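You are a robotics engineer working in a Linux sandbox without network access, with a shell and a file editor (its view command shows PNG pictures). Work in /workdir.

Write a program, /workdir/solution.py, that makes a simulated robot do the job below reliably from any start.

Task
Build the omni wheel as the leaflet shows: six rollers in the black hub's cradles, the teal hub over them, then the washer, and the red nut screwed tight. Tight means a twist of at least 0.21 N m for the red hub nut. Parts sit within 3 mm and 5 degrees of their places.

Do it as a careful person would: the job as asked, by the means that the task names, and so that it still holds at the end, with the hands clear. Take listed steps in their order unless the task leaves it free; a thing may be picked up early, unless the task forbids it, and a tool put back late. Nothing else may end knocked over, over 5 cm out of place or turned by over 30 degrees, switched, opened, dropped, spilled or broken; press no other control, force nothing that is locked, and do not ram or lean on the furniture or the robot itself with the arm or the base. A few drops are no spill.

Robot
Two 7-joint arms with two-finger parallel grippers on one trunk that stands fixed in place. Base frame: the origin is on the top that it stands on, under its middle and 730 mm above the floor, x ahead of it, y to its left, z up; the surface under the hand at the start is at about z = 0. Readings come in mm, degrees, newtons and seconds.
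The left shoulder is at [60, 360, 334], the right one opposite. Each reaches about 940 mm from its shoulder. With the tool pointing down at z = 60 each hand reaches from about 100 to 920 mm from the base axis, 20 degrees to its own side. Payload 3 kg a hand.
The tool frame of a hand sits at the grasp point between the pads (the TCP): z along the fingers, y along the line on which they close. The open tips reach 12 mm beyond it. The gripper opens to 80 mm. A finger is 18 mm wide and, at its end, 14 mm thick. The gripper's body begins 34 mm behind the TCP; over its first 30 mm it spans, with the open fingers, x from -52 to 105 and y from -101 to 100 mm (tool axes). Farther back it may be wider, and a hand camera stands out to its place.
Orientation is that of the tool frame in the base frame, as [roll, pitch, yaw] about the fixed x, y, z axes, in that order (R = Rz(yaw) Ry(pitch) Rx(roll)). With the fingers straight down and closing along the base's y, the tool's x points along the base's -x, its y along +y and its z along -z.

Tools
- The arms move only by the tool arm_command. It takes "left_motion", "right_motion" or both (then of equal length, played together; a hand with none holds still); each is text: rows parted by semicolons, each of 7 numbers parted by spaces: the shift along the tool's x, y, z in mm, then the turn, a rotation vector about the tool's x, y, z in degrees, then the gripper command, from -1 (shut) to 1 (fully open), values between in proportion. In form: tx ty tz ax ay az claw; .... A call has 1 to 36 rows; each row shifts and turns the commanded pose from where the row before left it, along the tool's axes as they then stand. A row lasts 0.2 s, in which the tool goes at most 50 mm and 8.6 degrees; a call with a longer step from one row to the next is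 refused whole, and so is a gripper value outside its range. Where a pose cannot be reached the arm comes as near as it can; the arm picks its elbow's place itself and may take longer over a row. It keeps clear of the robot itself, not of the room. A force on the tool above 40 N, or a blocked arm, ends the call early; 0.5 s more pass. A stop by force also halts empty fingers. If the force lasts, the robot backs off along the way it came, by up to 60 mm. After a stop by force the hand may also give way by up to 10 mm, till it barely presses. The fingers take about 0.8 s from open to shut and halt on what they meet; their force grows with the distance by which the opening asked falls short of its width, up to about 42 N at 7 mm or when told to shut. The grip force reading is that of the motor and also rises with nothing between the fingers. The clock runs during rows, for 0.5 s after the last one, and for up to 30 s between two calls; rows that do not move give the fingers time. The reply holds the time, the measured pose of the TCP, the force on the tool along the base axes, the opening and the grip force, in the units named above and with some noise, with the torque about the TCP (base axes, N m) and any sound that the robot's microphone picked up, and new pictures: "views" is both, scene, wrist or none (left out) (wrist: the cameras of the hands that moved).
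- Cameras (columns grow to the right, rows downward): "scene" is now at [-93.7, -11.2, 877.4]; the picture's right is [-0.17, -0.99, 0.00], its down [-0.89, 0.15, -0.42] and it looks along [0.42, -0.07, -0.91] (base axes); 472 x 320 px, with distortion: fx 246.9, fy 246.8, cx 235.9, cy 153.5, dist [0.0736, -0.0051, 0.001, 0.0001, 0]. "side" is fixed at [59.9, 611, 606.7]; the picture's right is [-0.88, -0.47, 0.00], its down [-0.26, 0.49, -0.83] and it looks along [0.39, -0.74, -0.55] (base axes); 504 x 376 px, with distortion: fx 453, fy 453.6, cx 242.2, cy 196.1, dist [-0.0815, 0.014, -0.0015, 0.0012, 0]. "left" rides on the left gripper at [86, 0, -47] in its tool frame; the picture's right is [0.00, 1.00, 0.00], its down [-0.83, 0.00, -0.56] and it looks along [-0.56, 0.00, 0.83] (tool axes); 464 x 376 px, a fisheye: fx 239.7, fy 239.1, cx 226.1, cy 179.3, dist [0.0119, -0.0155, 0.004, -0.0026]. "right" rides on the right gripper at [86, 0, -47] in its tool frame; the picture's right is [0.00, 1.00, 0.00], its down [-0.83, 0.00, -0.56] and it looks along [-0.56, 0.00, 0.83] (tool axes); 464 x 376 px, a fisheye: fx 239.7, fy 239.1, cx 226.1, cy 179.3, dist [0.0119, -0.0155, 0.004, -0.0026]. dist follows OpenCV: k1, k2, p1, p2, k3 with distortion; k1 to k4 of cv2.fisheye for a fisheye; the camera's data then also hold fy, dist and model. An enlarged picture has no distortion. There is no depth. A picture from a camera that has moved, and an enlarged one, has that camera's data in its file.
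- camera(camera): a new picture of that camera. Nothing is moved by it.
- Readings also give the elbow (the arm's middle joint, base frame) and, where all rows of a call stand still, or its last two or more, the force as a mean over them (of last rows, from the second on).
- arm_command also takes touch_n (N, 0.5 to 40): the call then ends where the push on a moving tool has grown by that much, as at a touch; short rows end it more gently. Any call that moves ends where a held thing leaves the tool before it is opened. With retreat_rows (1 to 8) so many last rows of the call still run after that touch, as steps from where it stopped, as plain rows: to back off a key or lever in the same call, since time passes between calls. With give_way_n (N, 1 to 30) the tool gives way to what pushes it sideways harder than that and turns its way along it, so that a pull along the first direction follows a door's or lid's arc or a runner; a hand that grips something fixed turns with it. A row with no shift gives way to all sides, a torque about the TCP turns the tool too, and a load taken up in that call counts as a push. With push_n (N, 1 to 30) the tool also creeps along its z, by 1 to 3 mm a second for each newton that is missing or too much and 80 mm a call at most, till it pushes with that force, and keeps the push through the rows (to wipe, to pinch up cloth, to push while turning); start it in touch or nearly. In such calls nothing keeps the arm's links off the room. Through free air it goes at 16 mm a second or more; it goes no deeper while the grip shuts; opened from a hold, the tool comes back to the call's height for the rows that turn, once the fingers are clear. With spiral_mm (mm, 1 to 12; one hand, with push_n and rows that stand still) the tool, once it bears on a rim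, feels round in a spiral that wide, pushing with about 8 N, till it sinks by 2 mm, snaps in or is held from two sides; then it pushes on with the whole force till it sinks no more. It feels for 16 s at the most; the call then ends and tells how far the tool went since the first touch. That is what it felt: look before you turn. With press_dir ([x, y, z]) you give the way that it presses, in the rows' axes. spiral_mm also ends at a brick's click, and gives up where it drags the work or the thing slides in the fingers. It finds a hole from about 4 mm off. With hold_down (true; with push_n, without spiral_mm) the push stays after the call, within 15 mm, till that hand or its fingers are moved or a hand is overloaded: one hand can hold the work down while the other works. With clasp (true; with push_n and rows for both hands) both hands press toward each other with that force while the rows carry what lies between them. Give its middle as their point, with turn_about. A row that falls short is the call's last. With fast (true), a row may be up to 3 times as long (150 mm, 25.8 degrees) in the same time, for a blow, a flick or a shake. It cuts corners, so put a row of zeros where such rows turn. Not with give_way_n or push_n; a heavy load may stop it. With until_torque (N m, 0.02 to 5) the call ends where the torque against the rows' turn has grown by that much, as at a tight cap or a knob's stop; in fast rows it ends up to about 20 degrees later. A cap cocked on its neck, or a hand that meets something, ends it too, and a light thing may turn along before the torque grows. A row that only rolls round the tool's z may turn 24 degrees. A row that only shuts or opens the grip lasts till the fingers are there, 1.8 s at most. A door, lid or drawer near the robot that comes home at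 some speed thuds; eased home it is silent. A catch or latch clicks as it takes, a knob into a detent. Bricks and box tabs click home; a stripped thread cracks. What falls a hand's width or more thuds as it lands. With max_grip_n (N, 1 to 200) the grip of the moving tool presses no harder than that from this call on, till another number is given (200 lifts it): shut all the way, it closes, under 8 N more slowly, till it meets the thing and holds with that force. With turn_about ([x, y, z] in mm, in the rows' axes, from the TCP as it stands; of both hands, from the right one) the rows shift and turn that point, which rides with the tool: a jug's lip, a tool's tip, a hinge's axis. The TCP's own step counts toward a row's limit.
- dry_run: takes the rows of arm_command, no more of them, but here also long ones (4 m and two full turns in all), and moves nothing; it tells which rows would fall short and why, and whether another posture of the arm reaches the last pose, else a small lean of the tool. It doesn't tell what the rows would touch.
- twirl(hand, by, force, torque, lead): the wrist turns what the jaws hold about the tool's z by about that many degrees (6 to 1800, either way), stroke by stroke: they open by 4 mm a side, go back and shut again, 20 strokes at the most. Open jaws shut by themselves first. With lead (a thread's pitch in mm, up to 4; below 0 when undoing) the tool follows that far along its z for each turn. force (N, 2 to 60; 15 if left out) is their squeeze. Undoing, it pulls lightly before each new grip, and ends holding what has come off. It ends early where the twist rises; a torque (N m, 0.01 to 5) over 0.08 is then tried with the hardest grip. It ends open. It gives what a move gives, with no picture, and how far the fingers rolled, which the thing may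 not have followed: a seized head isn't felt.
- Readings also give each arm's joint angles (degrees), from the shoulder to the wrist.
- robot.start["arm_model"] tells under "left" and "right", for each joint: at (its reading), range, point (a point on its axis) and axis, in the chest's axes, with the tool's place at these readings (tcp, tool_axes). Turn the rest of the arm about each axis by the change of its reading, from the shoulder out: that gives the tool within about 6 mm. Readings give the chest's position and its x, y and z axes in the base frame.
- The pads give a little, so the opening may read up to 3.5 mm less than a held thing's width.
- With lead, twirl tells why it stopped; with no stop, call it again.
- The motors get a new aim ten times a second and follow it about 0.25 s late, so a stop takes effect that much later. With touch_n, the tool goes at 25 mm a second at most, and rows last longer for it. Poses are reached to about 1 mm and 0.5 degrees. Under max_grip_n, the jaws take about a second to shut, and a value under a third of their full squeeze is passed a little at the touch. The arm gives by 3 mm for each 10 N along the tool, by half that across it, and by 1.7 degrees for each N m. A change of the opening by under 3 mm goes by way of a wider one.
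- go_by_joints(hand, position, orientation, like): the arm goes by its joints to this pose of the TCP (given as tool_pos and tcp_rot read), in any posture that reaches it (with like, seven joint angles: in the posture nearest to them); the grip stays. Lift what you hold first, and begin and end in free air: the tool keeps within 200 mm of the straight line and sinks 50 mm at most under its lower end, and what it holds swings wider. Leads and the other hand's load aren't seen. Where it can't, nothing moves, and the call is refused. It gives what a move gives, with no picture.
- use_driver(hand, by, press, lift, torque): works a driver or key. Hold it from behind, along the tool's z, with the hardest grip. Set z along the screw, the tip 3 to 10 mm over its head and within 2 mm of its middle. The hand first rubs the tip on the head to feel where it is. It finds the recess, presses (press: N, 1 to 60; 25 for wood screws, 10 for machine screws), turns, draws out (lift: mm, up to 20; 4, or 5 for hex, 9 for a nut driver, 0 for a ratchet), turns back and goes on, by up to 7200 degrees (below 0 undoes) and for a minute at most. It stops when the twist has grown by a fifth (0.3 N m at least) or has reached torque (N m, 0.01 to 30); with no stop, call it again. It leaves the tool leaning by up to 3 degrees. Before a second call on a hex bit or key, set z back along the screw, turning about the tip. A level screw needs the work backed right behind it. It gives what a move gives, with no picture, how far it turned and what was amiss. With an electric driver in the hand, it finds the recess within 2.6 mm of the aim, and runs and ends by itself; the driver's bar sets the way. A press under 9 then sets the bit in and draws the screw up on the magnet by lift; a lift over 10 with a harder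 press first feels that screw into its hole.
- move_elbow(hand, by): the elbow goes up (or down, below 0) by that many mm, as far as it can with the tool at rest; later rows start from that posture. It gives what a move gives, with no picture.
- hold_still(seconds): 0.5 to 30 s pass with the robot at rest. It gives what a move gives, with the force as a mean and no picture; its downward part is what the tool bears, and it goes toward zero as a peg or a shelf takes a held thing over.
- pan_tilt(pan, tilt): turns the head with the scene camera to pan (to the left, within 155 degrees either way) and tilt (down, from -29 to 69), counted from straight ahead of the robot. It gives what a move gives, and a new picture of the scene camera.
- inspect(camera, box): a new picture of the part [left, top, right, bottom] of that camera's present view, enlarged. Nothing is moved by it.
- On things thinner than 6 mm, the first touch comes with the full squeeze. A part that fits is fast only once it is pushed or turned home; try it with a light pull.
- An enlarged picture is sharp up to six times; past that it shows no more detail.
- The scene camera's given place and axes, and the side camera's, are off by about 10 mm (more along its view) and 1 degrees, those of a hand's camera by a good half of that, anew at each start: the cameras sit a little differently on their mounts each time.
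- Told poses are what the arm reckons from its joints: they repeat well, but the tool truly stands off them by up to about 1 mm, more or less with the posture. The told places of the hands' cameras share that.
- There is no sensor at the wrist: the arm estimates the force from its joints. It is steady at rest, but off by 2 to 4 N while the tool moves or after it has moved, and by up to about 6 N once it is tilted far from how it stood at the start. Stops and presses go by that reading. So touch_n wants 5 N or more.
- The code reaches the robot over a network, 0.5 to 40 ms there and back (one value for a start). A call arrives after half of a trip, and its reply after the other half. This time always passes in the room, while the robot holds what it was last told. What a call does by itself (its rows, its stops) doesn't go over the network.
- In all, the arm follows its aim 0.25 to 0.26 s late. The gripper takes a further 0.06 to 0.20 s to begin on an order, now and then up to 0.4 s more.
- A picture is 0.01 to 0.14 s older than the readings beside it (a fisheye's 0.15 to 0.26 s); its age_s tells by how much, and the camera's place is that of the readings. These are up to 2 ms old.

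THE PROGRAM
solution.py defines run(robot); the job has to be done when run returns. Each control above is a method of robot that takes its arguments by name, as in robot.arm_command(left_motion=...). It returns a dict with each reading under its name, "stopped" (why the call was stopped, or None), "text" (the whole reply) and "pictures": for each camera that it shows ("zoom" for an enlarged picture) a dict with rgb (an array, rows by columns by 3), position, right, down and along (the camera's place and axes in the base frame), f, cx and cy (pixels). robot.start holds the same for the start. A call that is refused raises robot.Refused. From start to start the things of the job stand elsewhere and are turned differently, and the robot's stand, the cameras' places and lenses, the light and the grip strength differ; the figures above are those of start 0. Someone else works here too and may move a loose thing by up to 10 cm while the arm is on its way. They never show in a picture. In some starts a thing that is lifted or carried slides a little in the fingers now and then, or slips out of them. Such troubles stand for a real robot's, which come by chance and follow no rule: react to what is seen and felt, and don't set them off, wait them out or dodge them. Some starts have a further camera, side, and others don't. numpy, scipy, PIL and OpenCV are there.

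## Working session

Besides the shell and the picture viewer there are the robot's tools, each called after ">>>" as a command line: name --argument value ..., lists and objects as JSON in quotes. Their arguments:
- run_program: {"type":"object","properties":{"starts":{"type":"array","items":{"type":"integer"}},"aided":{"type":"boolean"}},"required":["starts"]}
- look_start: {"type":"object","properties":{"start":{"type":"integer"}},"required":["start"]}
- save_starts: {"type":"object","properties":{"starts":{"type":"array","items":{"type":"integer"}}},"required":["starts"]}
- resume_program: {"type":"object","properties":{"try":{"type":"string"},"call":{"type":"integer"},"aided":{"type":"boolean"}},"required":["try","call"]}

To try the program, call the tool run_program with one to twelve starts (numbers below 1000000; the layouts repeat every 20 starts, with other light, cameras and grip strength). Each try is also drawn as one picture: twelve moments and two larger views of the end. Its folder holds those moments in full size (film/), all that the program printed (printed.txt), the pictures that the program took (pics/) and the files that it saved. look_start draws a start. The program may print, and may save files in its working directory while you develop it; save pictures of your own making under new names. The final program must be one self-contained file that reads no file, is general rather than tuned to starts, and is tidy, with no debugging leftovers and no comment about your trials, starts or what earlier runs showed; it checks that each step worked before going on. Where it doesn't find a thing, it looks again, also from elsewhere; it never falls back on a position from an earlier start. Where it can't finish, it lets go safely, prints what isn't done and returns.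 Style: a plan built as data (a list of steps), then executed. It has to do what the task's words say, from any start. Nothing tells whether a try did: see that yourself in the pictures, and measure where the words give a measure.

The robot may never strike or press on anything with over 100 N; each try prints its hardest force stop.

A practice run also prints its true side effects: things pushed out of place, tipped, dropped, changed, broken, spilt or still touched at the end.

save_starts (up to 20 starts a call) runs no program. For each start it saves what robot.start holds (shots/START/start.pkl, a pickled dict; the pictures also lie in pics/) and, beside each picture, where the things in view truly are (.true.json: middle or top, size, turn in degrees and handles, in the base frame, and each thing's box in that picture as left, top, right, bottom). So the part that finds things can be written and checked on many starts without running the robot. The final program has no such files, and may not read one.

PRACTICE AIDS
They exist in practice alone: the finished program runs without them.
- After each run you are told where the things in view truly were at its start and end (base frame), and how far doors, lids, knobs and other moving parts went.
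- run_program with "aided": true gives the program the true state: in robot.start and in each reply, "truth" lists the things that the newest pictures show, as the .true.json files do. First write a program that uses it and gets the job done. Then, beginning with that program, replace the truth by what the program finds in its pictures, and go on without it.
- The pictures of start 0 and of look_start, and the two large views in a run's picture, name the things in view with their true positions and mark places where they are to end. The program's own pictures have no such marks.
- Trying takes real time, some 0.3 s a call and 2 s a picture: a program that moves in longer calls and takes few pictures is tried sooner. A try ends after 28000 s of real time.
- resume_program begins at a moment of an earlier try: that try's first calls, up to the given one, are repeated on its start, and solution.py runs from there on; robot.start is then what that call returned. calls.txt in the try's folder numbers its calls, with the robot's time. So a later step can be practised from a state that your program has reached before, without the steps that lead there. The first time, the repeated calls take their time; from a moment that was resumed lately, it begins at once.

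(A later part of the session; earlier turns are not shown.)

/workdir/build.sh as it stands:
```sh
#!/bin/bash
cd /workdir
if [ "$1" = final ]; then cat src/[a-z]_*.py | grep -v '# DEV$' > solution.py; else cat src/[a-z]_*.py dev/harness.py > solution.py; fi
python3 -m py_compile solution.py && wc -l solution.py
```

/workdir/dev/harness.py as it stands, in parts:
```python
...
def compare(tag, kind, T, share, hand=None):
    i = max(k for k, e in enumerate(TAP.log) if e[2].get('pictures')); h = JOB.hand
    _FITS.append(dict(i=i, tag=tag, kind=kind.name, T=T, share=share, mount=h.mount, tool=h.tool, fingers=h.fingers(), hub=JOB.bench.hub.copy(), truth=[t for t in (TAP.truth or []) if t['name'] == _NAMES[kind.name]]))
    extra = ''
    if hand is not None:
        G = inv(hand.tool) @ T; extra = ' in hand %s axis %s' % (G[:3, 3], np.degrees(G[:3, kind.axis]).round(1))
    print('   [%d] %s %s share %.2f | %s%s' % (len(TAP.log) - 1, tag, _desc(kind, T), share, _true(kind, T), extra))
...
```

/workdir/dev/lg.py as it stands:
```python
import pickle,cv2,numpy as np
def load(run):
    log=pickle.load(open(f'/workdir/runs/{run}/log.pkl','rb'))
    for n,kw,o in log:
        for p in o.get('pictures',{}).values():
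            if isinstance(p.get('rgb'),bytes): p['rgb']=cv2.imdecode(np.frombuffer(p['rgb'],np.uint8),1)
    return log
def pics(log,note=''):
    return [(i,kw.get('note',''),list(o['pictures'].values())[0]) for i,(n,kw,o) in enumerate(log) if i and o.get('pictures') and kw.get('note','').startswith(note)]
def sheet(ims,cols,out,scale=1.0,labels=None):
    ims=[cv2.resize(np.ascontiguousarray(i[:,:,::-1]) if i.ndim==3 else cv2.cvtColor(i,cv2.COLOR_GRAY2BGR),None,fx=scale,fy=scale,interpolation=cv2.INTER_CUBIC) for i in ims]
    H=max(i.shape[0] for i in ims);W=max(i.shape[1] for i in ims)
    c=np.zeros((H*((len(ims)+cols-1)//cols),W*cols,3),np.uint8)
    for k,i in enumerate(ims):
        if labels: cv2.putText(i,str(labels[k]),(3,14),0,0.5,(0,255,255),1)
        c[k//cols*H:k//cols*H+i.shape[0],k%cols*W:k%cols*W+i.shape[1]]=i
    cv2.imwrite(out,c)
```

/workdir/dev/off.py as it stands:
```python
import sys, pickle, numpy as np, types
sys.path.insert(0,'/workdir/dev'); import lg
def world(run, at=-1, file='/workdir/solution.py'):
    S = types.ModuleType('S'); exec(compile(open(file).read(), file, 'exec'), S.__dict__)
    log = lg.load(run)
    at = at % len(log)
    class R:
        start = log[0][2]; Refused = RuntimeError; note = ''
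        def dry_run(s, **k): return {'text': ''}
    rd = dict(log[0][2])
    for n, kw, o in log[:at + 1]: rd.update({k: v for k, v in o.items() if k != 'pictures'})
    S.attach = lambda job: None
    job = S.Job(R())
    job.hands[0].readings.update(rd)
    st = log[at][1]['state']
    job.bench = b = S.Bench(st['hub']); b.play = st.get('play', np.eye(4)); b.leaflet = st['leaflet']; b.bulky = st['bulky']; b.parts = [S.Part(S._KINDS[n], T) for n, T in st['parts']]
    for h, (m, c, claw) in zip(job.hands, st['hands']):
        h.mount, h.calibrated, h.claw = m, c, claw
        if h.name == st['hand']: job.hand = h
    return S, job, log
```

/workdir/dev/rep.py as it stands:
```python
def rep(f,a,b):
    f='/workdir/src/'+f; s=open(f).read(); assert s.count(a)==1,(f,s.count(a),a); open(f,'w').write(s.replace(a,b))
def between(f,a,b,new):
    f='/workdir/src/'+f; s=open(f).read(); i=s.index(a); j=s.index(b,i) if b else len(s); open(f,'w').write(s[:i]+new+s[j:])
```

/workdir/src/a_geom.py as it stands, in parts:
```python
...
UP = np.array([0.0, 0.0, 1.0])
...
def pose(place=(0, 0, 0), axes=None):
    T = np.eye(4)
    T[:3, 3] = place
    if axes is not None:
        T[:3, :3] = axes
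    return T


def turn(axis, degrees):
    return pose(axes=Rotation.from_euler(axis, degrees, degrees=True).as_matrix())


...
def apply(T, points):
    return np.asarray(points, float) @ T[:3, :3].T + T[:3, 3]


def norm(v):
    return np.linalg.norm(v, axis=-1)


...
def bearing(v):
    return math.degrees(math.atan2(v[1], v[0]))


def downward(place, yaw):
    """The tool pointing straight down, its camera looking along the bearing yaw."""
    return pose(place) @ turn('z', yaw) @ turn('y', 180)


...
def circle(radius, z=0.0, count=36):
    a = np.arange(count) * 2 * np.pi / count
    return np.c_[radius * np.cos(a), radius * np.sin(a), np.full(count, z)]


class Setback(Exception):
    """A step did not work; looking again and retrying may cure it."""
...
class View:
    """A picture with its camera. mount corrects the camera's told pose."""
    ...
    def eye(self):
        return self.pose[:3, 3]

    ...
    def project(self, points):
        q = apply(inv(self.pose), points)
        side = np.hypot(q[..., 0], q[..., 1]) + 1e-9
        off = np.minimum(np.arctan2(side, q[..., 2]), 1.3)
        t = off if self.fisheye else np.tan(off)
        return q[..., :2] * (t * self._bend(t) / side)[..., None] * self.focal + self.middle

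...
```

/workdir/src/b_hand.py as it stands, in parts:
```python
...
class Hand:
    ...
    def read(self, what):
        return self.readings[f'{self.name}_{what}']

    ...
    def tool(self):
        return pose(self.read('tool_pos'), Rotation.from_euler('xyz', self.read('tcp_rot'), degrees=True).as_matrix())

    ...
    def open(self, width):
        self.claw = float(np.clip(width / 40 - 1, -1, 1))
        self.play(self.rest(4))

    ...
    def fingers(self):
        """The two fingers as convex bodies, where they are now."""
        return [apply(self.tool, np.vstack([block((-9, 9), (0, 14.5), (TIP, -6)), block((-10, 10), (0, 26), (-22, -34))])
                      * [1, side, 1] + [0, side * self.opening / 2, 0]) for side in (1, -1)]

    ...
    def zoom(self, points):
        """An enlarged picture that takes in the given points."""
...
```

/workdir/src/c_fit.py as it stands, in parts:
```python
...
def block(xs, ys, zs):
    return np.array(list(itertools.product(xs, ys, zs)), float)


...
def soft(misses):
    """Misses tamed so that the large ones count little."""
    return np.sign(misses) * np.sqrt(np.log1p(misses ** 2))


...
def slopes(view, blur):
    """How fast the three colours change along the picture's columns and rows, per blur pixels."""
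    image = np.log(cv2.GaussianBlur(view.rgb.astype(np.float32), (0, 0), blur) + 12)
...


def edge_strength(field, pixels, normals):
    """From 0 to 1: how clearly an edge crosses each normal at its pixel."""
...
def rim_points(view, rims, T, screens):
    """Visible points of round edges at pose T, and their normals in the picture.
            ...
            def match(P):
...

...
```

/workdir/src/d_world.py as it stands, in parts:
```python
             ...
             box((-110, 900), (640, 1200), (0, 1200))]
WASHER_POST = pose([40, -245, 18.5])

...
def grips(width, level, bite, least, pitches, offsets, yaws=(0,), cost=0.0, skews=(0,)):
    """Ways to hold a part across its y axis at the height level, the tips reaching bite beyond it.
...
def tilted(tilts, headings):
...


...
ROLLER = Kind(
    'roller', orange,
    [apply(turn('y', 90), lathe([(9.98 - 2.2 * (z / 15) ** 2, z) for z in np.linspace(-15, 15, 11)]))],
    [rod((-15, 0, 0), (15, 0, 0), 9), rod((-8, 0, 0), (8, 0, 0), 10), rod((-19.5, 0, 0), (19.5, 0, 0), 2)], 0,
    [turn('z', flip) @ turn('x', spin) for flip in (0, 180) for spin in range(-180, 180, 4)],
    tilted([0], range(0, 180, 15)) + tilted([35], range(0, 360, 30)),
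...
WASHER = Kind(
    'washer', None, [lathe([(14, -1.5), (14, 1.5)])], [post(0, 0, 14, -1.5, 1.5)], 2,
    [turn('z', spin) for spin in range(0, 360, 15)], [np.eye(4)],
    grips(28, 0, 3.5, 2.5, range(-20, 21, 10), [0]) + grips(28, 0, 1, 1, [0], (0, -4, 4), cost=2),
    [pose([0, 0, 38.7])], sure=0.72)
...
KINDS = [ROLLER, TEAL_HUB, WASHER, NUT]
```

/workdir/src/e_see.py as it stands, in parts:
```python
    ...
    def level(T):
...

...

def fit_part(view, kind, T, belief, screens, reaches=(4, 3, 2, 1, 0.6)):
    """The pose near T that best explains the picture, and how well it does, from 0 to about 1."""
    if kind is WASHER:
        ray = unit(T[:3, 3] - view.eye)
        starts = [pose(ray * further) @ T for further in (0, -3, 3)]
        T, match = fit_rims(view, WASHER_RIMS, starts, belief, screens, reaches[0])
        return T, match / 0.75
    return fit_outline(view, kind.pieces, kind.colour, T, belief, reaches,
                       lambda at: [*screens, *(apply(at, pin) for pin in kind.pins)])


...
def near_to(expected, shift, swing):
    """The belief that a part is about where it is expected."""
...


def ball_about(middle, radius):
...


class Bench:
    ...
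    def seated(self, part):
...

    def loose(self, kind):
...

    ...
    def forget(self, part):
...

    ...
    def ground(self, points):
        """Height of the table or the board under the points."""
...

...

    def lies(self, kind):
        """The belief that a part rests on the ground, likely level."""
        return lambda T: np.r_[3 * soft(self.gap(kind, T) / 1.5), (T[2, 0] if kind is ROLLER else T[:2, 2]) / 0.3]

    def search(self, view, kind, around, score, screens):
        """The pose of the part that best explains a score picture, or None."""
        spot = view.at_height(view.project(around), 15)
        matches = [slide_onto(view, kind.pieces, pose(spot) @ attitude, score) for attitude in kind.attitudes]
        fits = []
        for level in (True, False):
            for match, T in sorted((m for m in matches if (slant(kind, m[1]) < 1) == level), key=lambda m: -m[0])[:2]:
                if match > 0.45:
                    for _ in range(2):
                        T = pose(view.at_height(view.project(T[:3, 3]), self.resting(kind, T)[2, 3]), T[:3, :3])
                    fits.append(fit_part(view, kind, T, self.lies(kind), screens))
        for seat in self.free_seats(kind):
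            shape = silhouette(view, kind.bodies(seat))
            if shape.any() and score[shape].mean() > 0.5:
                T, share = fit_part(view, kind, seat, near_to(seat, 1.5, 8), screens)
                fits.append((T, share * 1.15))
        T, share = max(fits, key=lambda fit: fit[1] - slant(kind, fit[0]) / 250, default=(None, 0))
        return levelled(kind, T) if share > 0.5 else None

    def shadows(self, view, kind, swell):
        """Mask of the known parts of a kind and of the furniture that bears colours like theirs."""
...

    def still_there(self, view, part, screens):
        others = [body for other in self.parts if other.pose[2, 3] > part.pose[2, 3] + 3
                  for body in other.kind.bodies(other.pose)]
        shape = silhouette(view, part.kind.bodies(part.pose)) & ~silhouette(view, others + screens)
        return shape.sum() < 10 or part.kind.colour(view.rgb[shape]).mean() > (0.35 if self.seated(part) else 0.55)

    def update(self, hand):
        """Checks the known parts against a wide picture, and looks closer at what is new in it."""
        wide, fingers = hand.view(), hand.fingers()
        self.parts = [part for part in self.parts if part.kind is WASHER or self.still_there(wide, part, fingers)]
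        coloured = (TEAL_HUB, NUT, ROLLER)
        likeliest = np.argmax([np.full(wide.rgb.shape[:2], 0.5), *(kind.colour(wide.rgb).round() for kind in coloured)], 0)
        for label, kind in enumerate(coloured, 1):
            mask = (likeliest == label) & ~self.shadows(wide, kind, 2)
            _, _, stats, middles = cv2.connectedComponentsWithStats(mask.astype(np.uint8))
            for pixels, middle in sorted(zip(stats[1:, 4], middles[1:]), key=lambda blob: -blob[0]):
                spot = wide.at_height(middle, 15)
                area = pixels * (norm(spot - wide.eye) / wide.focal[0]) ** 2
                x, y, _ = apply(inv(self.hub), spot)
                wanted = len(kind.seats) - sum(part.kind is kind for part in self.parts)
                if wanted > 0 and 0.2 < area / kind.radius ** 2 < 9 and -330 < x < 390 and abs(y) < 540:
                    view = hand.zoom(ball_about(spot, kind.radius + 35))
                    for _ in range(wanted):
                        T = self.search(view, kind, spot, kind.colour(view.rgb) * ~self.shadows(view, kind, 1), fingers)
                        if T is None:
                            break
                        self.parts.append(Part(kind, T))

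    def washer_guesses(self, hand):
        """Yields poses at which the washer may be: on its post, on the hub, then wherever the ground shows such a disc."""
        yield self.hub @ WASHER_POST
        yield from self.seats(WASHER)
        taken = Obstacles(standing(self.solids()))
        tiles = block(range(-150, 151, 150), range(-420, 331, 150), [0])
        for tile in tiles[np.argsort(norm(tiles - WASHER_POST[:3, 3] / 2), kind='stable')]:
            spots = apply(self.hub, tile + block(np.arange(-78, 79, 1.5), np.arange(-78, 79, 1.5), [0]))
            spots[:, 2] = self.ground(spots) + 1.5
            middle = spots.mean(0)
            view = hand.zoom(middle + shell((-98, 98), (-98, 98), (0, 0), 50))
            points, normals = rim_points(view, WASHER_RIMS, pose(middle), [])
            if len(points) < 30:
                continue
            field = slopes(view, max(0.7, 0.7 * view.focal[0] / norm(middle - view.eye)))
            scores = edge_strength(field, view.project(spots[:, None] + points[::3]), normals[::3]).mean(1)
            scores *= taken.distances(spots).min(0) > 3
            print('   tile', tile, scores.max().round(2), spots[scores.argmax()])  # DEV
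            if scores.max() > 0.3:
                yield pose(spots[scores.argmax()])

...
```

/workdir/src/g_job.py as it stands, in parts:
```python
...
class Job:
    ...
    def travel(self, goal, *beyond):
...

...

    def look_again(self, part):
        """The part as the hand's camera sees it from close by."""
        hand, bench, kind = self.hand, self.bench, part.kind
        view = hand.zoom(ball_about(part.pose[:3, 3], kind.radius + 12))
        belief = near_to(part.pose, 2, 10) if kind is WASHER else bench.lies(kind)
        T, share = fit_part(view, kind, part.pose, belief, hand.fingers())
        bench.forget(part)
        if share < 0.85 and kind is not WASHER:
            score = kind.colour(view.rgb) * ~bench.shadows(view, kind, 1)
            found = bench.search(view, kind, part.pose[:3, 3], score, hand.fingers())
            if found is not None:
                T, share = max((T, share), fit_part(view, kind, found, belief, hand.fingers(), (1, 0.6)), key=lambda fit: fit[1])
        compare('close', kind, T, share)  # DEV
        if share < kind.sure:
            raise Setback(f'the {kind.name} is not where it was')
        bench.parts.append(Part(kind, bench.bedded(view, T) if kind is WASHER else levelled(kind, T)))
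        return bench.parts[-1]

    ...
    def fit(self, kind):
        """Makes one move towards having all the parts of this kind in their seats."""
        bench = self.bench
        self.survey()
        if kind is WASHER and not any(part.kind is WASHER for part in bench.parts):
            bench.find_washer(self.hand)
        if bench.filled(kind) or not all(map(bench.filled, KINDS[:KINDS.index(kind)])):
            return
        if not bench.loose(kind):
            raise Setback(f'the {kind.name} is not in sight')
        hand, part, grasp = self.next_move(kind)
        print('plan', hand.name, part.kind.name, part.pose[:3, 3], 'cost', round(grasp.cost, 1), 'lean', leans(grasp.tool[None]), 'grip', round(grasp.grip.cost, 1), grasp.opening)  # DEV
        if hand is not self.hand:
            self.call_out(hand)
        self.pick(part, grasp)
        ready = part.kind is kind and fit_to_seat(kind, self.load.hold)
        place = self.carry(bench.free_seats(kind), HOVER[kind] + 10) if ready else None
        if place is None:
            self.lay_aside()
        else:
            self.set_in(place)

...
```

>>> run_program --starts '[1045,1046,1051,1057,1040,1049]' --aided true

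```text
start 1045: the program ran to its end; ended at 713 s after 640 calls; force stops 0; side effects: none; picture: runs/042_start1045/film.png
truly, at the start (base frame, mm): orange roller middle [413.0, 10.0, 18.0], turned 173.0 degrees; orange roller middle [197.0, 138.0, 10.0], turned 146.0 degrees; orange roller middle [431.0, 79.0, 13.0], turned 176.0 degrees; orange roller middle [257.0, 372.0, 10.0], turned -135.0 degrees; orange roller middle [244.0, 213.0, 18.0], turned 56.0 degrees; orange roller middle [238.0, 83.0, 18.0], turned -171.0 degrees; teal upper hub middle [272.0, -133.0, 19.0], turned 91.0 degrees; steel hub washer middle [368.0, -215.0, 19.0], turned -90.0 degrees; red hub nut middle [451.0, -164.0, 7.0], turned 116.0 degrees; leaflet middle [590.0, 33.0, 133.0], turned -92.0 degrees; orange club t-shirt middle [586.0, -400.0, 39.0], its own corners (two of the hem, then the upper outer ends) [[667.0, -405.0, 6.0], [591.0, -423.0, 5.0], [570.0, -302.0, 5.0], [647.0, -473.0, 7.0]], the middle of its top edge [494.0, -347.0, 6.0], 17% lying open; gray shirt tote middle [595.0, -390.0, 43.0], turned 90.0 degrees; black lower hub middle [328.0, 30.0, 31.0], turned -90.0 degrees
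truly, at the end (base frame, mm): orange roller middle [364.0, 9.0, 19.0], turned 60.0 degrees; orange roller middle [328.0, 72.0, 19.0], turned -180.0 degrees; orange roller middle [292.0, 9.0, 19.0], turned -60.0 degrees; orange roller middle [364.0, 51.0, 19.0], turned 120.0 degrees; orange roller middle [292.0, 51.0, 19.0], turned 60.0 degrees; orange roller middle [328.0, -13.0, 19.0], turned 180.0 degrees; teal upper hub middle [328.0, 30.0, 30.0], turned 90.0 degrees; steel hub washer middle [335.0, -8.0, 30.0], turned -89.0 degrees; red hub nut middle [451.0, -164.0, 7.0], turned 116.0 degrees
lowered 12 picks 10 cpu 116 {'injected drop of roller': 2, 'injected drop of washer': 1, 'the roller is not in sight': 29, 'six rollers in the cradles; teal hub over the rollers; washer on the t': 1}

start 1046: the program ran to its end; ended at 1469 s after 884 calls; force stops 0; side effects: none; picture: runs/042_start1046/film.png
truly, at the start (base frame, mm): orange roller middle [451.0, -41.0, 10.0], turned -35.0 degrees; orange roller middle [440.0, 114.0, 10.0], turned 144.0 degrees; orange roller middle [375.0, 189.0, 18.0], turned -37.0 degrees; orange roller middle [444.0, 356.0, 10.0], turned 52.0 degrees; orange roller middle [440.0, 171.0, 10.0], turned -146.0 degrees; orange roller middle [223.0, 14.0, 18.0], turned 54.0 degrees; teal upper hub middle [192.0, -100.0, 13.0], turned 103.0 degrees; steel hub washer middle [368.0, -165.0, 19.0], turned -90.0 degrees; red hub nut middle [453.0, 50.0, 7.0], turned 46.0 degrees; leaflet middle [601.0, 127.0, 133.0], turned -92.0 degrees; orange club t-shirt middle [586.0, -350.0, 39.0], its own corners (two of the hem, then the upper outer ends) [[667.0, -354.0, 6.0], [591.0, -372.0, 5.0], [570.0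, -251.0, 5.0], [647.0, -423.0, 7.0]], the middle of its top edge [494.0, -297.0, 6.0], 17% lying open; gray shirt tote middle [595.0, -340.0, 43.0], turned 90.0 degrees; black lower hub middle [328.0, 80.0, 31.0], turned -90.0 degrees; omni wheel kit board middle [320.0, 80.0, 12.0], turned -90.0 degrees
truly, at the end (base frame, mm): orange roller middle [365.0, 102.0, 19.0], turned -59.0 degrees; orange roller middle [328.0, 39.0, 19.0], turned -180.0 degrees; orange roller middle [328.0, 123.0, 19.0], turned 1.0 degrees; orange roller middle [293.0, 59.0, 19.0], turned -60.0 degrees; orange roller middle [291.0, 101.0, 19.0], turned -120.0 degrees; orange roller middle [365.0, 60.0, 19.0], turned 60.0 degrees; teal upper hub middle [247.0, -82.0, 16.0], turned -91.0 degrees; steel hub washer middle [247.0, -82.0, 25.0], turned 89.0 degrees; red hub nut middle [352.0, 68.0, 24.0], turned 50.0 degrees
lowered 44 picks 20 cpu 284 {'the roller is not where it was': 1, 'injected drop of roller': 2, 'the fingers met something on the way to the roller': 1, 'injected drop of teal hub': 1, 'injected drop of washer': 1, 'injected drop of nut': 1, 'neither hand can get at the nut': 8, 'the teal hub is not in sight': 5, 'the fingers did not close on the washer': 2, 'the fingers met something on the way to the teal hub': 1, 'the nut is not where it was': 1, 'the teal hub will not go into its place': 5, 'teal hub over the rollers; washer on the teal hub; red nut on the thre': 1}

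start 1051: the program ran to its end; ended at 1685 s after 971 calls; force stops 0; side effects: none; picture: runs/042_start1051/film.png
truly, at the start (base frame, mm): orange roller middle [239.0, 177.0, 18.0], turned -31.0 degrees; orange roller middle [451.0, -39.0, 10.0], turned -84.0 degrees; orange roller middle [409.0, -9.0, 18.0], turned 81.0 degrees; orange roller middle [395.0, 179.0, 18.0], turned -89.0 degrees; orange roller middle [202.0, 26.0, 10.0], turned 103.0 degrees; orange roller middle [201.0, -47.0, 10.0], turned 111.0 degrees; teal upper hub middle [400.0, -220.0, 16.0], turned -121.0 degrees; steel hub washer middle [368.0, -315.0, 19.0], turned -90.0 degrees; red hub nut middle [245.0, -120.0, 15.0], turned 93.0 degrees; orange club t-shirt middle [586.0, -500.0, 39.0], its own corners (two of the hem, then the upper outer ends) [[667.0, -505.0, 6.0], [591.0, -523.0, 5.0], [570.0, -402.0, 5.0], [647.0, -573.0, 7.0]], the middle of its top edge [494.0, -447.0, 6.0], 17% lying open; gray shirt tote middle [595.0, -490.0, 43.0], turned 90.0 degrees; leaflet middle [613.0, -100.0, 133.0], turned -89.0 degrees; black lower hub middle [328.0, -70.0, 31.0], turned -90.0 degrees
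truly, at the end (base frame, mm): orange roller middle [366.0, -49.0, 19.0], turned -60.0 degrees; orange roller middle [365.0, -91.0, 19.0], turned -120.0 degrees; orange roller middle [292.0, -49.0, 19.0], turned 60.0 degrees; orange roller middle [292.0, -91.0, 19.0], turned -61.0 degrees; orange roller middle [329.0, -112.0, 19.0], turned -1.0 degrees; orange roller middle [329.0, -28.0, 19.0], turned -180.0 degrees; teal upper hub middle [329.0, -70.0, 30.0], turned -151.0 degrees; steel hub washer middle [329.0, -70.0, 39.0], turned 9.0 degrees; red hub nut middle [329.0, -70.0, 47.0], turned 73.0 degrees
lowered 11 picks 16 cpu 224 {'injected drop of roller': 2, 'the roller is not where it was': 3, 'the right hand has no clear way': 1, 'injected drop of teal hub': 1, 'injected drop of washer': 1, 'injected drop of nut': 1, 'the nut does not resist a twist of 0.21 N m': 2, 'the nut is not seen on its thread': 2, 'the nut is not in sight': 1, 'the nut is not where it was': 1, 'neither hand can get at the nut': 1, 'nut screwed tight': 1}

start 1057: the program ran to its end; ended at 632 s after 457 calls; force stops 0; side effects: none; picture: runs/042_start1057/film.png
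truly, at the start (base frame, mm): orange roller middle [288.0, 173.0, 18.0], turned 103.0 degrees; orange roller middle [229.0, 228.0, 18.0], turned -5.0 degrees; orange roller middle [241.0, 122.0, 18.0], turned 86.0 degrees; orange roller middle [455.0, 259.0, 10.0], turned 17.0 degrees; orange roller middle [260.0, 389.0, 10.0], turned -4.0 degrees; orange roller middle [429.0, 384.0, 10.0], turned 19.0 degrees; teal upper hub middle [269.0, -76.0, 16.0], turned -175.0 degrees; steel hub washer middle [368.0, -165.0, 19.0], turned -90.0 degrees; red hub nut middle [446.0, 80.0, 7.0], turned 143.0 degrees; leaflet middle [601.0, 61.0, 133.0], turned -88.0 degrees; orange club t-shirt middle [586.0, -350.0, 39.0], its own corners (two of the hem, then the upper outer ends) [[667.0, -354.0, 6.0], [591.0, -372.0, 5.0], [570.0, -251.0, 5.0], [647.0, -423.0, 7.0]], the middle of its top edge [494.0, -297.0, 6.0], 17% lying open; gray shirt tote middle [595.0, -340.0, 43.0], turned 90.0 degrees; black lower hub middle [328.0, 80.0, 31.0], turned -90.0 degrees; omni wheel kit board middle [320.0, 80.0, 12.0], turned -90.0 degrees
truly, at the end (base frame, mm): orange roller middle [364.0, 59.0, 19.0], turned 60.0 degrees; orange roller middle [328.0, 122.0, 19.0], turned 0.0 degrees; orange roller middle [292.0, 101.0, 19.0], turned 60.0 degrees; orange roller middle [328.0, 38.0, 19.0], turned 0.0 degrees; orange roller middle [292.0, 59.0, 19.0], turned -60.0 degrees; orange roller middle [364.0, 100.0, 19.0], turned -60.0 degrees; teal upper hub middle [328.0, 80.0, 30.0], turned -151.0 degrees; steel hub washer middle [328.0, 80.0, 39.0], turned -90.0 degrees; red hub nut middle [363.0, 82.0, 36.0], turned 146.0 degrees
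lowered 7 picks 11 cpu 116 {'injected drop of roller': 2, 'injected drop of washer': 1, 'injected drop of nut': 1, 'the teal hub is not in sight': 10, 'the nut is not where it was': 1, 'neither hand can get at the nut': 4, 'teal hub over the rollers; washer on the teal hub; red nut on the thre': 1}

start 1040: the program ran to its end; ended at 924 s after 492 calls; force stops 0; side effects: none; picture: runs/042_start1040/film.png
truly, at the start (base frame, mm): orange roller middle [452.0, -11.0, 10.0], turned 75.0 degrees; orange roller middle [234.0, 137.0, 18.0], turned -9.0 degrees; orange roller middle [325.0, 146.0, 18.0], turned -109.0 degrees; orange roller middle [340.0, -165.0, 18.0], turned -143.0 degrees; orange roller middle [446.0, 65.0, 10.0], turned -102.0 degrees; orange roller middle [248.0, 185.0, 18.0], turned -130.0 degrees; teal upper hub middle [238.0, -215.0, 16.0], turned -8.0 degrees; steel hub washer middle [368.0, -315.0, 19.0], turned -90.0 degrees; red hub nut middle [426.0, -98.0, 12.0], turned -119.0 degrees; leaflet middle [586.0, -72.0, 133.0], turned -92.0 degrees; orange club t-shirt middle [586.0, -500.0, 39.0], its own corners (two of the hem, then the upper outer ends) [[667.0, -505.0, 6.0], [591.0, -523.0, 5.0], [570.0, -402.0, 5.0], [647.0, -573.0, 7.0]], the middle of its top edge [494.0, -447.0, 6.0], 17% lying open; gray shirt tote middle [595.0, -490.0, 43.0], turned 90.0 degrees; black lower hub middle [328.0, -70.0, 31.0], turned -90.0 degrees; omni wheel kit board middle [320.0, -70.0, 12.0], turned -90.0 degrees
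truly, at the end (base frame, mm): orange roller middle [292.0, -49.0, 19.0], turned 60.0 degrees; orange roller middle [364.0, -49.0, 19.0], turned -60.0 degrees; orange roller middle [292.0, -92.0, 19.0], turned 120.0 degrees; orange roller middle [365.0, -91.0, 19.0], turned -120.0 degrees; orange roller middle [329.0, -112.0, 19.0], turned -180.0 degrees; orange roller middle [328.0, -29.0, 19.0], turned -180.0 degrees; teal upper hub middle [328.0, -70.0, 30.0], turned -29.0 degrees; steel hub washer middle [328.0, -70.0, 39.0], turned -73.0 degrees; red hub nut middle [357.0, -86.0, 34.0], turned 69.0 degrees
lowered 10 picks 14 cpu 271 {'injected drop of roller': 2, 'injected drop of washer': 1, 'injected drop of nut': 1, 'the nut is not where it was': 2, 'neither hand can get at the nut': 13, 'red nut on the thread; nut screwed tight': 1}

start 1049: the program ran to its end; ended at 942 s after 564 calls; force stops 0; side effects: none; picture: runs/042_start1049/film.png
truly, at the start (base frame, mm): orange roller middle [134.0, 79.0, 18.0], turned -128.0 degrees; orange roller middle [123.0, 253.0, 18.0], turned -45.0 degrees; orange roller middle [195.0, 204.0, 18.0], turned -139.0 degrees; orange roller middle [307.0, 395.0, 10.0], turned -166.0 degrees; orange roller middle [131.0, 180.0, 18.0], turned -31.0 degrees; orange roller middle [331.0, 316.0, 10.0], turned -102.0 degrees; teal upper hub middle [292.0, -56.0, 18.0], turned 104.0 degrees; steel hub washer middle [268.0, -165.0, 19.0], turned -90.0 degrees; red hub nut middle [180.0, -200.0, 15.0], turned -158.0 degrees; leaflet middle [497.0, 49.0, 133.0], turned -89.0 degrees; orange club t-shirt middle [486.0, -350.0, 39.0], its own corners (two of the hem, then the upper outer ends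) [[567.0, -355.0, 6.0], [491.0, -373.0, 5.0], [470.0, -252.0, 5.0], [547.0, -423.0, 7.0]], the middle of its top edge [394.0, -297.0, 6.0], 17% lying open; gray shirt tote middle [495.0, -340.0, 43.0], turned 90.0 degrees
truly, at the end (base frame, mm): orange roller middle [192.0, 101.0, 19.0], turned -121.0 degrees; orange roller middle [191.0, 59.0, 19.0], turned -60.0 degrees; orange roller middle [228.0, 38.0, 19.0], turned 180.0 degrees; orange roller middle [264.0, 59.0, 19.0], turned -121.0 degrees; orange roller middle [228.0, 122.0, 19.0], turned -1.0 degrees; orange roller middle [264.0, 100.0, 19.0], turned -61.0 degrees; teal upper hub middle [228.0, 80.0, 29.0], turned 89.0 degrees; steel hub washer middle [228.0, 81.0, 38.0], turned 22.0 degrees; red hub nut middle [228.0, 80.0, 46.0], turned -46.0 degrees
lowered 11 picks 14 cpu 98 {'injected drop of roller': 2, 'the fingers did not close on the roller': 1, 'injected drop of washer': 1, 'injected drop of nut': 1, 'The wheel is built and its nut is tight.': 1}
```

```bash
cd /workdir; grep -l "held thing left" runs/*/debug.txt runs/*/printed.txt 2>/dev/null | tr '\n' ' '; echo; grep -h INJECT runs/042*/debug.txt | cut -c1-120; cat > /tmp/m.py <<'EOF'
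import sys; sys.path.insert(0,'/workdir/dev')
import lg, numpy as np, cv2, re
ims=[];lab=[]
for run in ['042_start1045','042_start1046','042_start1057','042_start1040','042_start1051']:
    log=lg.load(run)
    L=open(f'/workdir/runs/{run}/debug.txt').read().split('\n')
    k=max(i for i,l in enumerate(L) if 'INJECT' in l)
    c=int(next(re.match(r'\[(\d+)\] survey',l).group(1) for l in L[k:] if re.match(r'\[(\d+)\] survey',l)))
    cam=max(i for i in range(c+1) if log[i][0]=='camera')
    idx=[cam-1,cam+1] if run[-2:]!='51' else [max(i for i,e in enumerate(log) if e[0]=='inspect' and 'height' not in e[1] and i<int(re.findall(r'\[(\d+)\] nut nut',''.join(L))[1])+1), cam+1]
    for i in idx:
        if log[i][2].get('pictures'):
            p=list(log[i][2]['pictures'].values())[0]['rgb']
            if i==cam-1: p=cv2.resize(p[150:-150,150:-150],(464,464),interpolation=cv2.INTER_CUBIC)
            ims.append(np.clip((p/255.)**0.6*255,0,255).astype(np.uint8)); lab.append(f'{run[-4:]} {i}')
    print(run,c,cam)
lg.sheet(ims,5,'/tmp/v.png',0.7,lab)
EOF
python3 /tmp/m.py
```

```text
runs/039_start1029/debug.txt runs/040_start1024/debug.txt runs/042_start1051/debug.txt runs/014_start19/printed.txt runs/015_start19/printed.txt runs/036_start1003/printed.txt 
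   INJECT drop roller [290.3 -48.1  54.8] in hub [-37.13  22.57  54.8 ]
   INJECT drop roller [326.9  24.2  58.9] in hub [-1.52 93.63 58.9 ]
   INJECT drop washer [ 349.1 -203.9   73.9] in hub [  21.62 -133.1    73.9 ]
   INJECT drop nut [365.  -84.   85.6] in hub [ 37.46 -12.91  85.6 ]
   INJECT drop roller [370.6   9.7  54. ] in hub [ 43.04 -21.07  54.  ]
   INJECT drop roller [319.4  17.3  84.5] in hub [ -8.17 -13.54  84.5 ]
   INJECT drop washer [334.5  -8.3  79.8] in hub [  6.75 -39.17  79.8 ]
   INJECT drop roller [402.5  35.3  56. ] in hub [ 74.73 -43.74  56.  ]
   INJECT drop roller [293.5  66.4  84.5] in hub [-34.52 -12.    84.5 ]
   INJECT drop teal hub [263.  -21.2  75.9] in hub [ -63.98 -101.63   75.9 ]
   INJECT drop washer [ 359.5 -110.1   70.5] in hub [  32.74 -189.75   70.5 ]
   INJECT drop nut [363.2  70.7  85. ] in hub [35.73 -8.62 85.  ]
   INJECT drop roller [230.7 123.3  53.6] in hub [ 2.68 43.34 53.6 ]
   INJECT drop roller [169.1 -15.5  58.5] in hub [-58.9  -96.16  58.5 ]
   INJECT drop washer [242.7  -8.2  77.7] in hub [ 15.14 -88.14  77.7 ]
   INJECT drop nut [215.  -12.9  85.9] in hub [-12.61 -93.11  85.9 ]
   INJECT drop roller [230.5  17.1  58.1] in hub [-97.67  86.8   58.1 ]
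   INJECT drop roller [311.5 -28.7  56.8] in hub [-16.68  40.98  56.8 ]
   INJECT drop teal hub [ 358.5 -114.    81.4] in hub [ 30.95 -44.31  81.4 ]
   INJECT drop washer [ 376.2 -209.9   73.2] in hub [  48.26 -140.31   73.2 ]
   INJECT drop nut [289.6 -96.3  78.8] in hub [-39.71 -26.85  78.8 ]
   INJECT drop roller [364.4  58.2  84.5] in hub [ 37.94 -22.45  84.5 ]
   INJECT drop roller [407.1 185.7  55. ] in hub [ 81.02 104.66  55.  ]
   INJECT drop washer [362.8 -82.2  72.7] in hub [  34.82 -162.44   72.7 ]
   INJECT drop nut [363.8  82.1  82.2] in hub [35.55  1.86 82.2 ]
042_start1045 340 338
042_start1046 424 423
042_start1057 330 328
042_start1040 412 411
042_start1051 433 432
```

View /tmp/v.png

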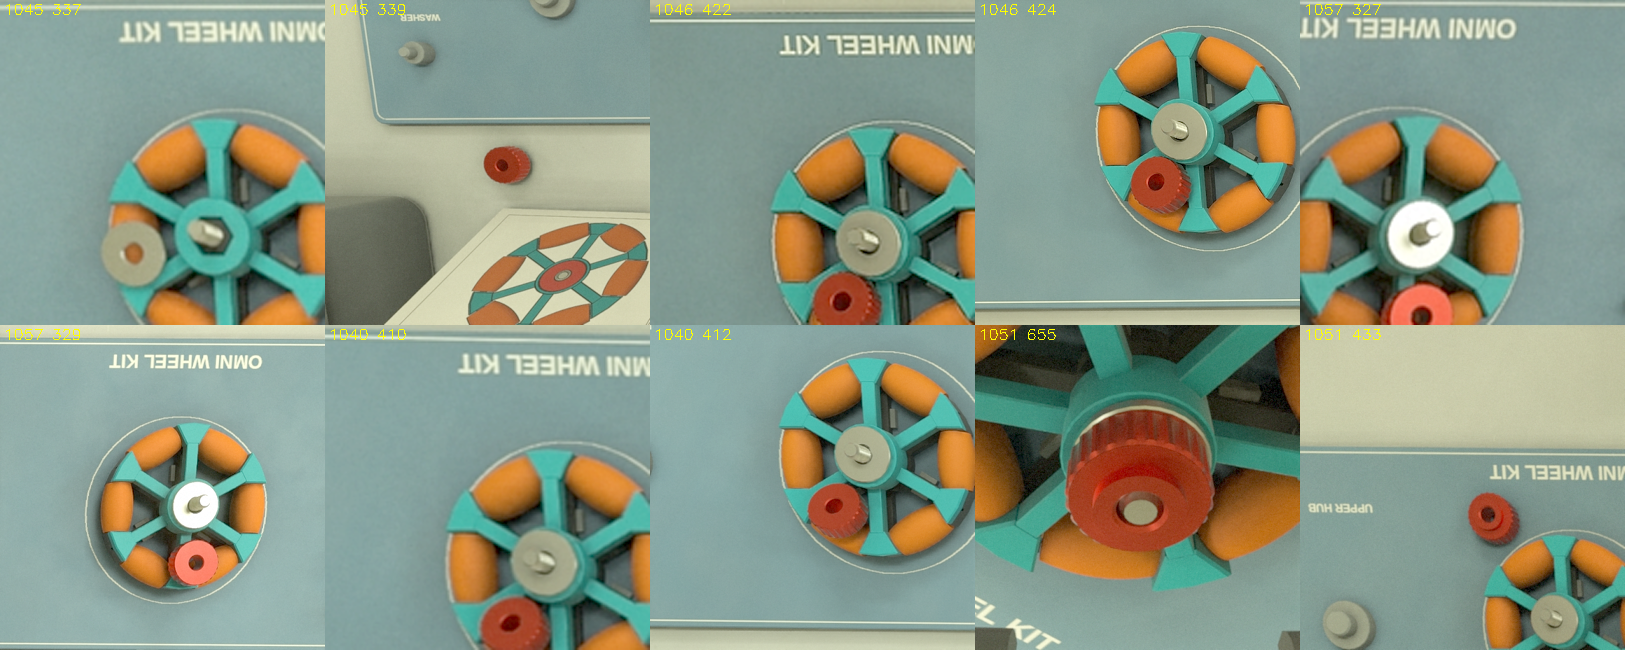

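```bash
cd /workdir && for r in 1057 1040; do echo == $r; awk '/INJECT drop nut/{f=1} f' runs/042_start$r/debug.txt | head -24 | cut -c1-190; done; grep -B4 -A3 "held thing left" runs/042_start1051/debug.txt | cut -c1-200; grep -h "ring off" runs/042*/debug.txt | awk '{gsub(/[\[\]]/,""); d=sqrt($3*$3+$4*$4); if(d>m)m=d; n++; if(d>4)k++} END{print n,m,k}'
```

```text
== 1057
   INJECT drop nut [363.8  82.1  82.2] in hub [35.55  1.86 82.2 ]
red nut on the thread: injected drop of nut
   ring off [-1.29  0.41  8.81]
   seen nut [361.1  91.5  15.4] yaw -130.4 tilt 5.1 | err [ -1.9   9.5 -20.6] true yaw 146.0 tilt 1 z [29.0, 42.0]
[330] survey t=478 cpu=48: 8 parts, 7 seated
   ring off [-1.68  0.11  7.87]
[334] survey t=482 cpu=48: 8 parts, 7 seated
teal hub over the rollers: the teal hub is not in sight
   ring off [-1.09 -0.17  8.77]
[339] survey t=485 cpu=48: 8 parts, 7 seated
teal hub over the rollers: the teal hub is not in sight
   ring off [-1.38 -0.    7.86]
   seen nut [363.   74.6  17.5] yaw 46.9 tilt 23.8 | err [ -0.   -7.4 -18.5] true yaw 146.0 tilt 1 z [29.0, 42.0]
[345] survey t=489 cpu=49: 9 parts, 8 seated
   ring off [-1.15  0.3   7.97]
   seen nut [364.   83.6  16.3] yaw -178.6 tilt 11.1 | err [  1.    1.6 -19.7] true yaw 146.0 tilt 1 z [29.0, 42.0]
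[350] survey t=492 cpu=50: 9 parts, 8 seated
plan right nut [364.01  83.61  16.26] cost 44.2 lean [13.45] grip 8.8 33.0
   [354] close nut [363.5  83.7  16.9] yaw -169.0 tilt 17.3 share 0.00 | err [  0.5   1.7 -19.1] true yaw 146.0 tilt 1 z [29.0, 42.0]
red nut on the thread: the nut is not where it was
   ring off [-1.22  0.43  8.99]
   seen nut [361.2  91.5  15.2] yaw 1.0 tilt 2.7 | err [ -1.8   9.5 -20.8] true yaw 146.0 tilt 1 z [29.0, 42.0]
[363] survey t=521 cpu=64: 8 parts, 7 seated
   ring off [-1.53  0.25  7.99]
== 1040
   INJECT drop nut [365.  -84.   85.6] in hub [ 37.46 -12.91  85.6 ]
red nut on the thread: injected drop of nut
   ring off [-0.87  0.12  8.53]
   seen nut [353.8 -95.3  17.7] yaw -176.6 tilt 24.3 | err [ -3.2  -9.3 -16.3] true yaw 69.0 tilt 27 z [20.0, 48.0]
[412] survey t=710 cpu=143: 9 parts, 8 seated
plan left nut [353.79 -95.26  17.74] cost 43.7 lean [2.72] grip 9.7 33.0
   [416] close nut [353.8 -95.3  17.7] yaw -176.6 tilt 24.3 share 0.00 | err [ -3.2  -9.3 -16.3] true yaw 69.0 tilt 27 z [20.0, 48.0]
red nut on the thread: the nut is not where it was
   ring off [-0.28 -0.16  7.63]
   seen nut [356.3 -83.   17.8] yaw 176.0 tilt 22.6 | err [ -0.7   3.  -16.2] true yaw 69.0 tilt 27 z [20.0, 48.0]
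[424] survey t=744 cpu=157: 9 parts, 8 seated
red nut on the thread: neither hand can get at the nut
   ring off [-1.    0.51  8.39]
[428] survey t=756 cpu=166: 9 parts, 8 seated
red nut on the thread: neither hand can get at the nut
   ring off [0.23 1.76 8.13]
[434] survey t=775 cpu=177: 9 parts, 8 seated
red nut on the thread: neither hand can get at the nut
   ring off [0.28 1.62 8.78]
[438] survey t=789 cpu=188: 9 parts, 8 seated
red nut on the thread: neither hand can get at the nut
   ring off [0.52 1.56 7.86]
[442] survey t=800 cpu=195: 9 parts, 8 seated
red nut on the thread: neither hand can get at the nut
[244] survey t=441 cpu=113: 8 parts, 4 seated
plan left roller [305.12 -32.54  18.24] cost 22.9 lean [12.] grip 14.3 42.5
   [248] close roller [307.7 -27.8  31.2] yaw 168.7 tilt -0.4 share 0.95 | err [0.7 0.2 0.2] true yaw 169.0 tilt 16 z [19.0, 43.0]
   [251] close roller [307.9 -27.9  31.1] yaw 169.1 tilt 0.6 share 0.96 | err [0.9 0.1 0.1] true yaw 169.0 tilt 16 z [19.0, 43.0]
   [254] arm_command stopped: stopped in row 1 (left hand): the held thing left the tool
   gripped 18.5 16.4
   [256] held roller [307.9 -27.6  72.4] yaw -160.1 tilt 5.7 share 1.00 | err [ 0.9  1.4 -0.6] true yaw -160.0 tilt 9 z [60.0, 86.0] in hand [-0.93  0.13  8.72] axis [56.9  4.2 -5.4]
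   hub [329.4  -69.32   8.09] play [-0.16 -0.16] 0.36 0.78
203 2.28239 
```

```bash
cd /workdir && cat > /tmp/e.py <<'EOF'
import sys; sys.path.insert(0,'dev')
from rep import *
rep('d_world.py','WASHER_POST = ','WHEEL_RADIUS, WHEEL_TOP = 52.0, 29.0\nWASHER_POST = ')
rep('d_world.py','''[turn('z', spin) for spin in range(0, 360, 15)], [np.eye(4)],
    grips(28, 0, 3.5''','''[turn('z', spin) for spin in range(0, 360, 15)], [np.eye(4)] + tilted((15, 30), range(0, 360, 45)),
    grips(28, 0, 3.5''')
rep('e_see.py','''def fit_part(view, kind, T, belief, screens, reaches=(4, 3, 2, 1, 0.6)):''','''def fit_part(view, kind, T, belief, screens, reaches=(4, 3, 2, 1, 0.6), attitudes=(np.eye(4),)):''')
rep('e_see.py','''starts = [pose(ray * further) @ T for further in (0, -3, 3)]''','''starts = [pose(ray * further) @ T @ attitude for further in (0, -3, 3) for attitude in attitudes]''')
between('e_see.py','    def lies(self, kind):','    def search(','''    def on_wheel(self, T):
        return norm((T - self.hub)[:2, 3]) < WHEEL_RADIUS + 16

    def lies(self, kind):
        """The belief that a part rests on the ground or somewhere on the wheel, likely level."""
        def misses(T):
            gap = self.gap(kind, T)
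            gap -= np.clip(gap, 0, WHEEL_TOP - 4) * self.on_wheel(T)
            return np.r_[3 * soft(gap / 1.5), (T[2, 0] if kind is ROLLER else T[:2, 2]) / 0.3]

        return misses

''')
rep('e_see.py','''    def still_there(self, view, part, screens):
''','''    def captive(self, part):
        """Whether a part is in its seat and under a later one."""
        return self.seated(part) and any(map(self.filled, KINDS[KINDS.index(part.kind) + 1:]))

    def still_there(self, view, part, screens):
''')
rep('e_see.py','''        self.parts = [part for part in self.parts if part.kind is WASHER or self.still_there(wide, part, fingers)]''','''        self.parts = [part for part in self.parts
                      if part.kind is WASHER or self.captive(part) or self.still_there(wide, part, fingers)]''')
rep('e_see.py','(0.35 if self.seated(part) else 0.55)','(0.25 if self.seated(part) else 0.55)')
rep('e_see.py','''            spots[:, 2] = self.ground(spots) + 1.5
''','''            over_wheel = norm(spots[:, :2] - self.hub[:2, 3]) < WHEEL_RADIUS
            spots[:, 2] = np.where(over_wheel, WHEEL_TOP, self.ground(spots)) + 1.5
''')
rep('e_see.py','.min(0) > 3','.min(0) > 1')
between('g_job.py','    def look_again(self, part):','        compare(\'close\'','''    def look_again(self, part):
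        """The part as the hand's camera sees it from close by."""
        hand, bench, kind = self.hand, self.bench, part.kind
        view = hand.zoom(ball_about(part.pose[:3, 3], kind.radius + 12))
        if kind is WASHER and bench.on_wheel(part.pose):
            T, share = fit_part(view, kind, part.pose, near_to(part.pose, 5, 25), hand.fingers(), [6], kind.attitudes)
        else:
            belief = near_to(part.pose, 2, 10) if kind is WASHER else bench.lies(kind)
            T, share = fit_part(view, kind, part.pose, belief, hand.fingers())
        bench.forget(part)
        if share < 0.85 and kind is not WASHER:
            score = kind.colour(view.rgb) * ~bench.shadows(view, kind, 1)
            found = bench.search(view, kind, part.pose[:3, 3], score, hand.fingers())
            if found is not None:
                T, share = max((T, share), fit_part(view, kind, found, belief, hand.fingers(), (1, 0.6)), key=lambda fit: fit[1])
''')
rep('g_job.py','''            raise Setback(f'the {kind.name} is not in sight')
''','''            raise Setback(f'the {kind.name} is not in sight')
        for part in bench.loose(kind):
            if bench.on_wheel(part.pose):
                self.travel(downward(part.pose[:3, 3] + UP * 60, bearing(-self.hand.tool[:3, 0])))
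                self.look_again(part)
''')
EOF
python3 /tmp/e.py; echo "{}" > dev/inject.txt; ./build.sh; for r in 1045 1046 1057 1040; do python3 - <<EOF
import pickle
log=pickle.load(open('/workdir/runs/042_start$r/log.pkl','rb'))
L=open('/workdir/runs/042_start$r/debug.txt').read().split('\n')
import re
k=max(i for i,l in enumerate(L) if 'INJECT' in l)
c=int(next(re.match(r'\[(\d+)\] survey',l).group(1) for l in L[k:] if re.match(r'\[(\d+)\] survey',l)))
print($r,[(i,log[i][0],log[i][2].get('clock')) for i in range(c-9,c)])
EOF
done; sed -n '331,336p' runs/042_start1045/calls.txt | cut -c1-100
cat > /tmp/b.py <<'EOF'
import sys,glob,pickle; sys.path.insert(0,'/workdir/dev')
import off, lg, numpy as np, cv2
S=None
for run in ['042_start1051']+sorted(r.split('/')[-1] for r in glob.glob('/workdir/runs/04[02]_*'))+['039_start1022','039_start1038']:
    if S is None: S,job,log=off.world(run,30)
    log=lg.load(run); out=[]
    for f in pickle.load(open(f'/workdir/runs/{run}/fits.pkl','rb')):
        if f['kind']=='nut' and f['tag'] in('close',) and f['share']>0.6:
            v=S.View(log[f['i']][2]['pictures']['zoom'],f['mount'])
            F=f['T']@S.pose([0,0,2.6])@S.turn('x',180)
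            scale=v.focal[0]/S.norm(F[:3,3]-v.eye)
            field=S.slopes(v,max(0.7,0.25*scale))
            pts,nrm=S.rim_points(v,[(8.6,-6.55,(-1,1)),(8.6,-3.95,(0.3,1))],F,f['fingers'])
            sh=S.block(*[np.arange(-1.5,1.6,0.3)*scale]*2,[0])[:,:2]
            out.append('%.2f'%S.edge_strength(field,v.project(S.apply(F,pts))+sh[:,None],nrm).mean(1).max())
    print(run,out)
EOF
python3 /tmp/b.py
```

```text
2050 solution.py
1045 [(331, 'arm_command', 536.9), (332, 'arm_command', 538.4), (333, 'dry_run', None), (334, 'arm_command', 543.0), (335, 'go_by_joints', 544.0), (336, 'arm_command', 544.9), (337, 'inspect', None), (338, 'camera', None), (339, 'inspect', None)]
1046 [(415, 'arm_command', 734.3), (416, 'arm_command', 737.0), (417, 'arm_command', 738.6), (418, 'dry_run', None), (419, 'arm_command', 743.0), (420, 'go_by_joints', 744.0), (421, 'arm_command', 744.9), (422, 'inspect', None), (423, 'camera', None)]
1057 [(321, 'arm_command', 469.5), (322, 'arm_command', 471.2), (323, 'dry_run', None), (324, 'arm_command', 475.6), (325, 'go_by_joints', 476.6), (326, 'arm_command', 477.5), (327, 'inspect', None), (328, 'camera', None), (329, 'inspect', None)]
1040 [(403, 'arm_command', 697.3), (404, 'arm_command', 700.4), (405, 'arm_command', 702.1), (406, 'dry_run', None), (407, 'arm_command', 708.4), (408, 'go_by_joints', 709.5), (409, 'arm_command', 710.5), (410, 'inspect', None), (411, 'camera', None)]
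331 536.9 s arm_command
332 538.4 s arm_command
333 538.5 s dry_run
334 543.0 s arm_command
335 544.0 s go_by_joints
336 544.9 s arm_command
042_start1051 ['0.18', '0.40', '0.60', '0.61', '0.33', '0.34', '0.41', '0.33']
040_start1021 ['0.38']
040_start1024 ['0.45']
040_start1030 ['0.38']
040_start1033 ['0.10']
040_start1034 ['0.14', '0.40']
040_start1036 ['0.36']
040_start1039 ['0.40', '0.34', '0.31', '0.15']
040_start1043 ['0.35', '0.10', '0.12']
042_start1040 ['0.37']
042_start1045 []
042_start1046 ['0.38', '0.25']
042_start1049 ['0.29', '0.29']
042_start1051 ['0.18', '0.40', '0.60', '0.61', '0.33', '0.34', '0.41', '0.33']
042_start1057 ['0.14', '0.36']
039_start1022 ['0.34', '0.12']
039_start1038 ['0.25']
```

```bash
cd /workdir && cat > /tmp/b2.py <<'EOF'
import sys,glob,pickle; sys.path.insert(0,'/workdir/dev')
import off, lg, numpy as np, cv2
S=None; ims=[];lab=[]
for run in ['042_start1051','040_start1024','040_start1034','040_start1039','042_start1057']:
    if S is None: S,job,log=off.world(run,30)
    log=lg.load(run); out=[]
    for f in [f for f in pickle.load(open(f'/workdir/runs/{run}/fits.pkl','rb')) if f['kind']=='nut' and f['tag'] in('close',) and f['share']>0.6][:5 if run[-2:]=='51' else 1]:
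            v=S.View(log[f['i']][2]['pictures']['zoom'],f['mount'])
            F=f['T']@S.pose([0,0,2.6])@S.turn('x',180)
            pts,nrm=S.rim_points(v,[(8.6,-6.55,(-1,1)),(8.6,-3.95,(0.3,1))],F,f['fingers'])
            im=np.clip((v.rgb/255.)**0.6*255,0,255).astype(np.uint8).copy()
            for p in v.project(S.apply(F,pts)): cv2.circle(im,tuple(int(round(c)) for c in p),1,(0,255,255),-1)
            ims.append(im[60:-60,60:-60]); lab.append(f"{run[-4:]} {f['i']} z{f['T'][2,3]:.1f}")
lg.sheet(ims,5,'/tmp/v.png',0.85,lab)
EOF
python3 /tmp/b2.py
```

```text
(no output)
```

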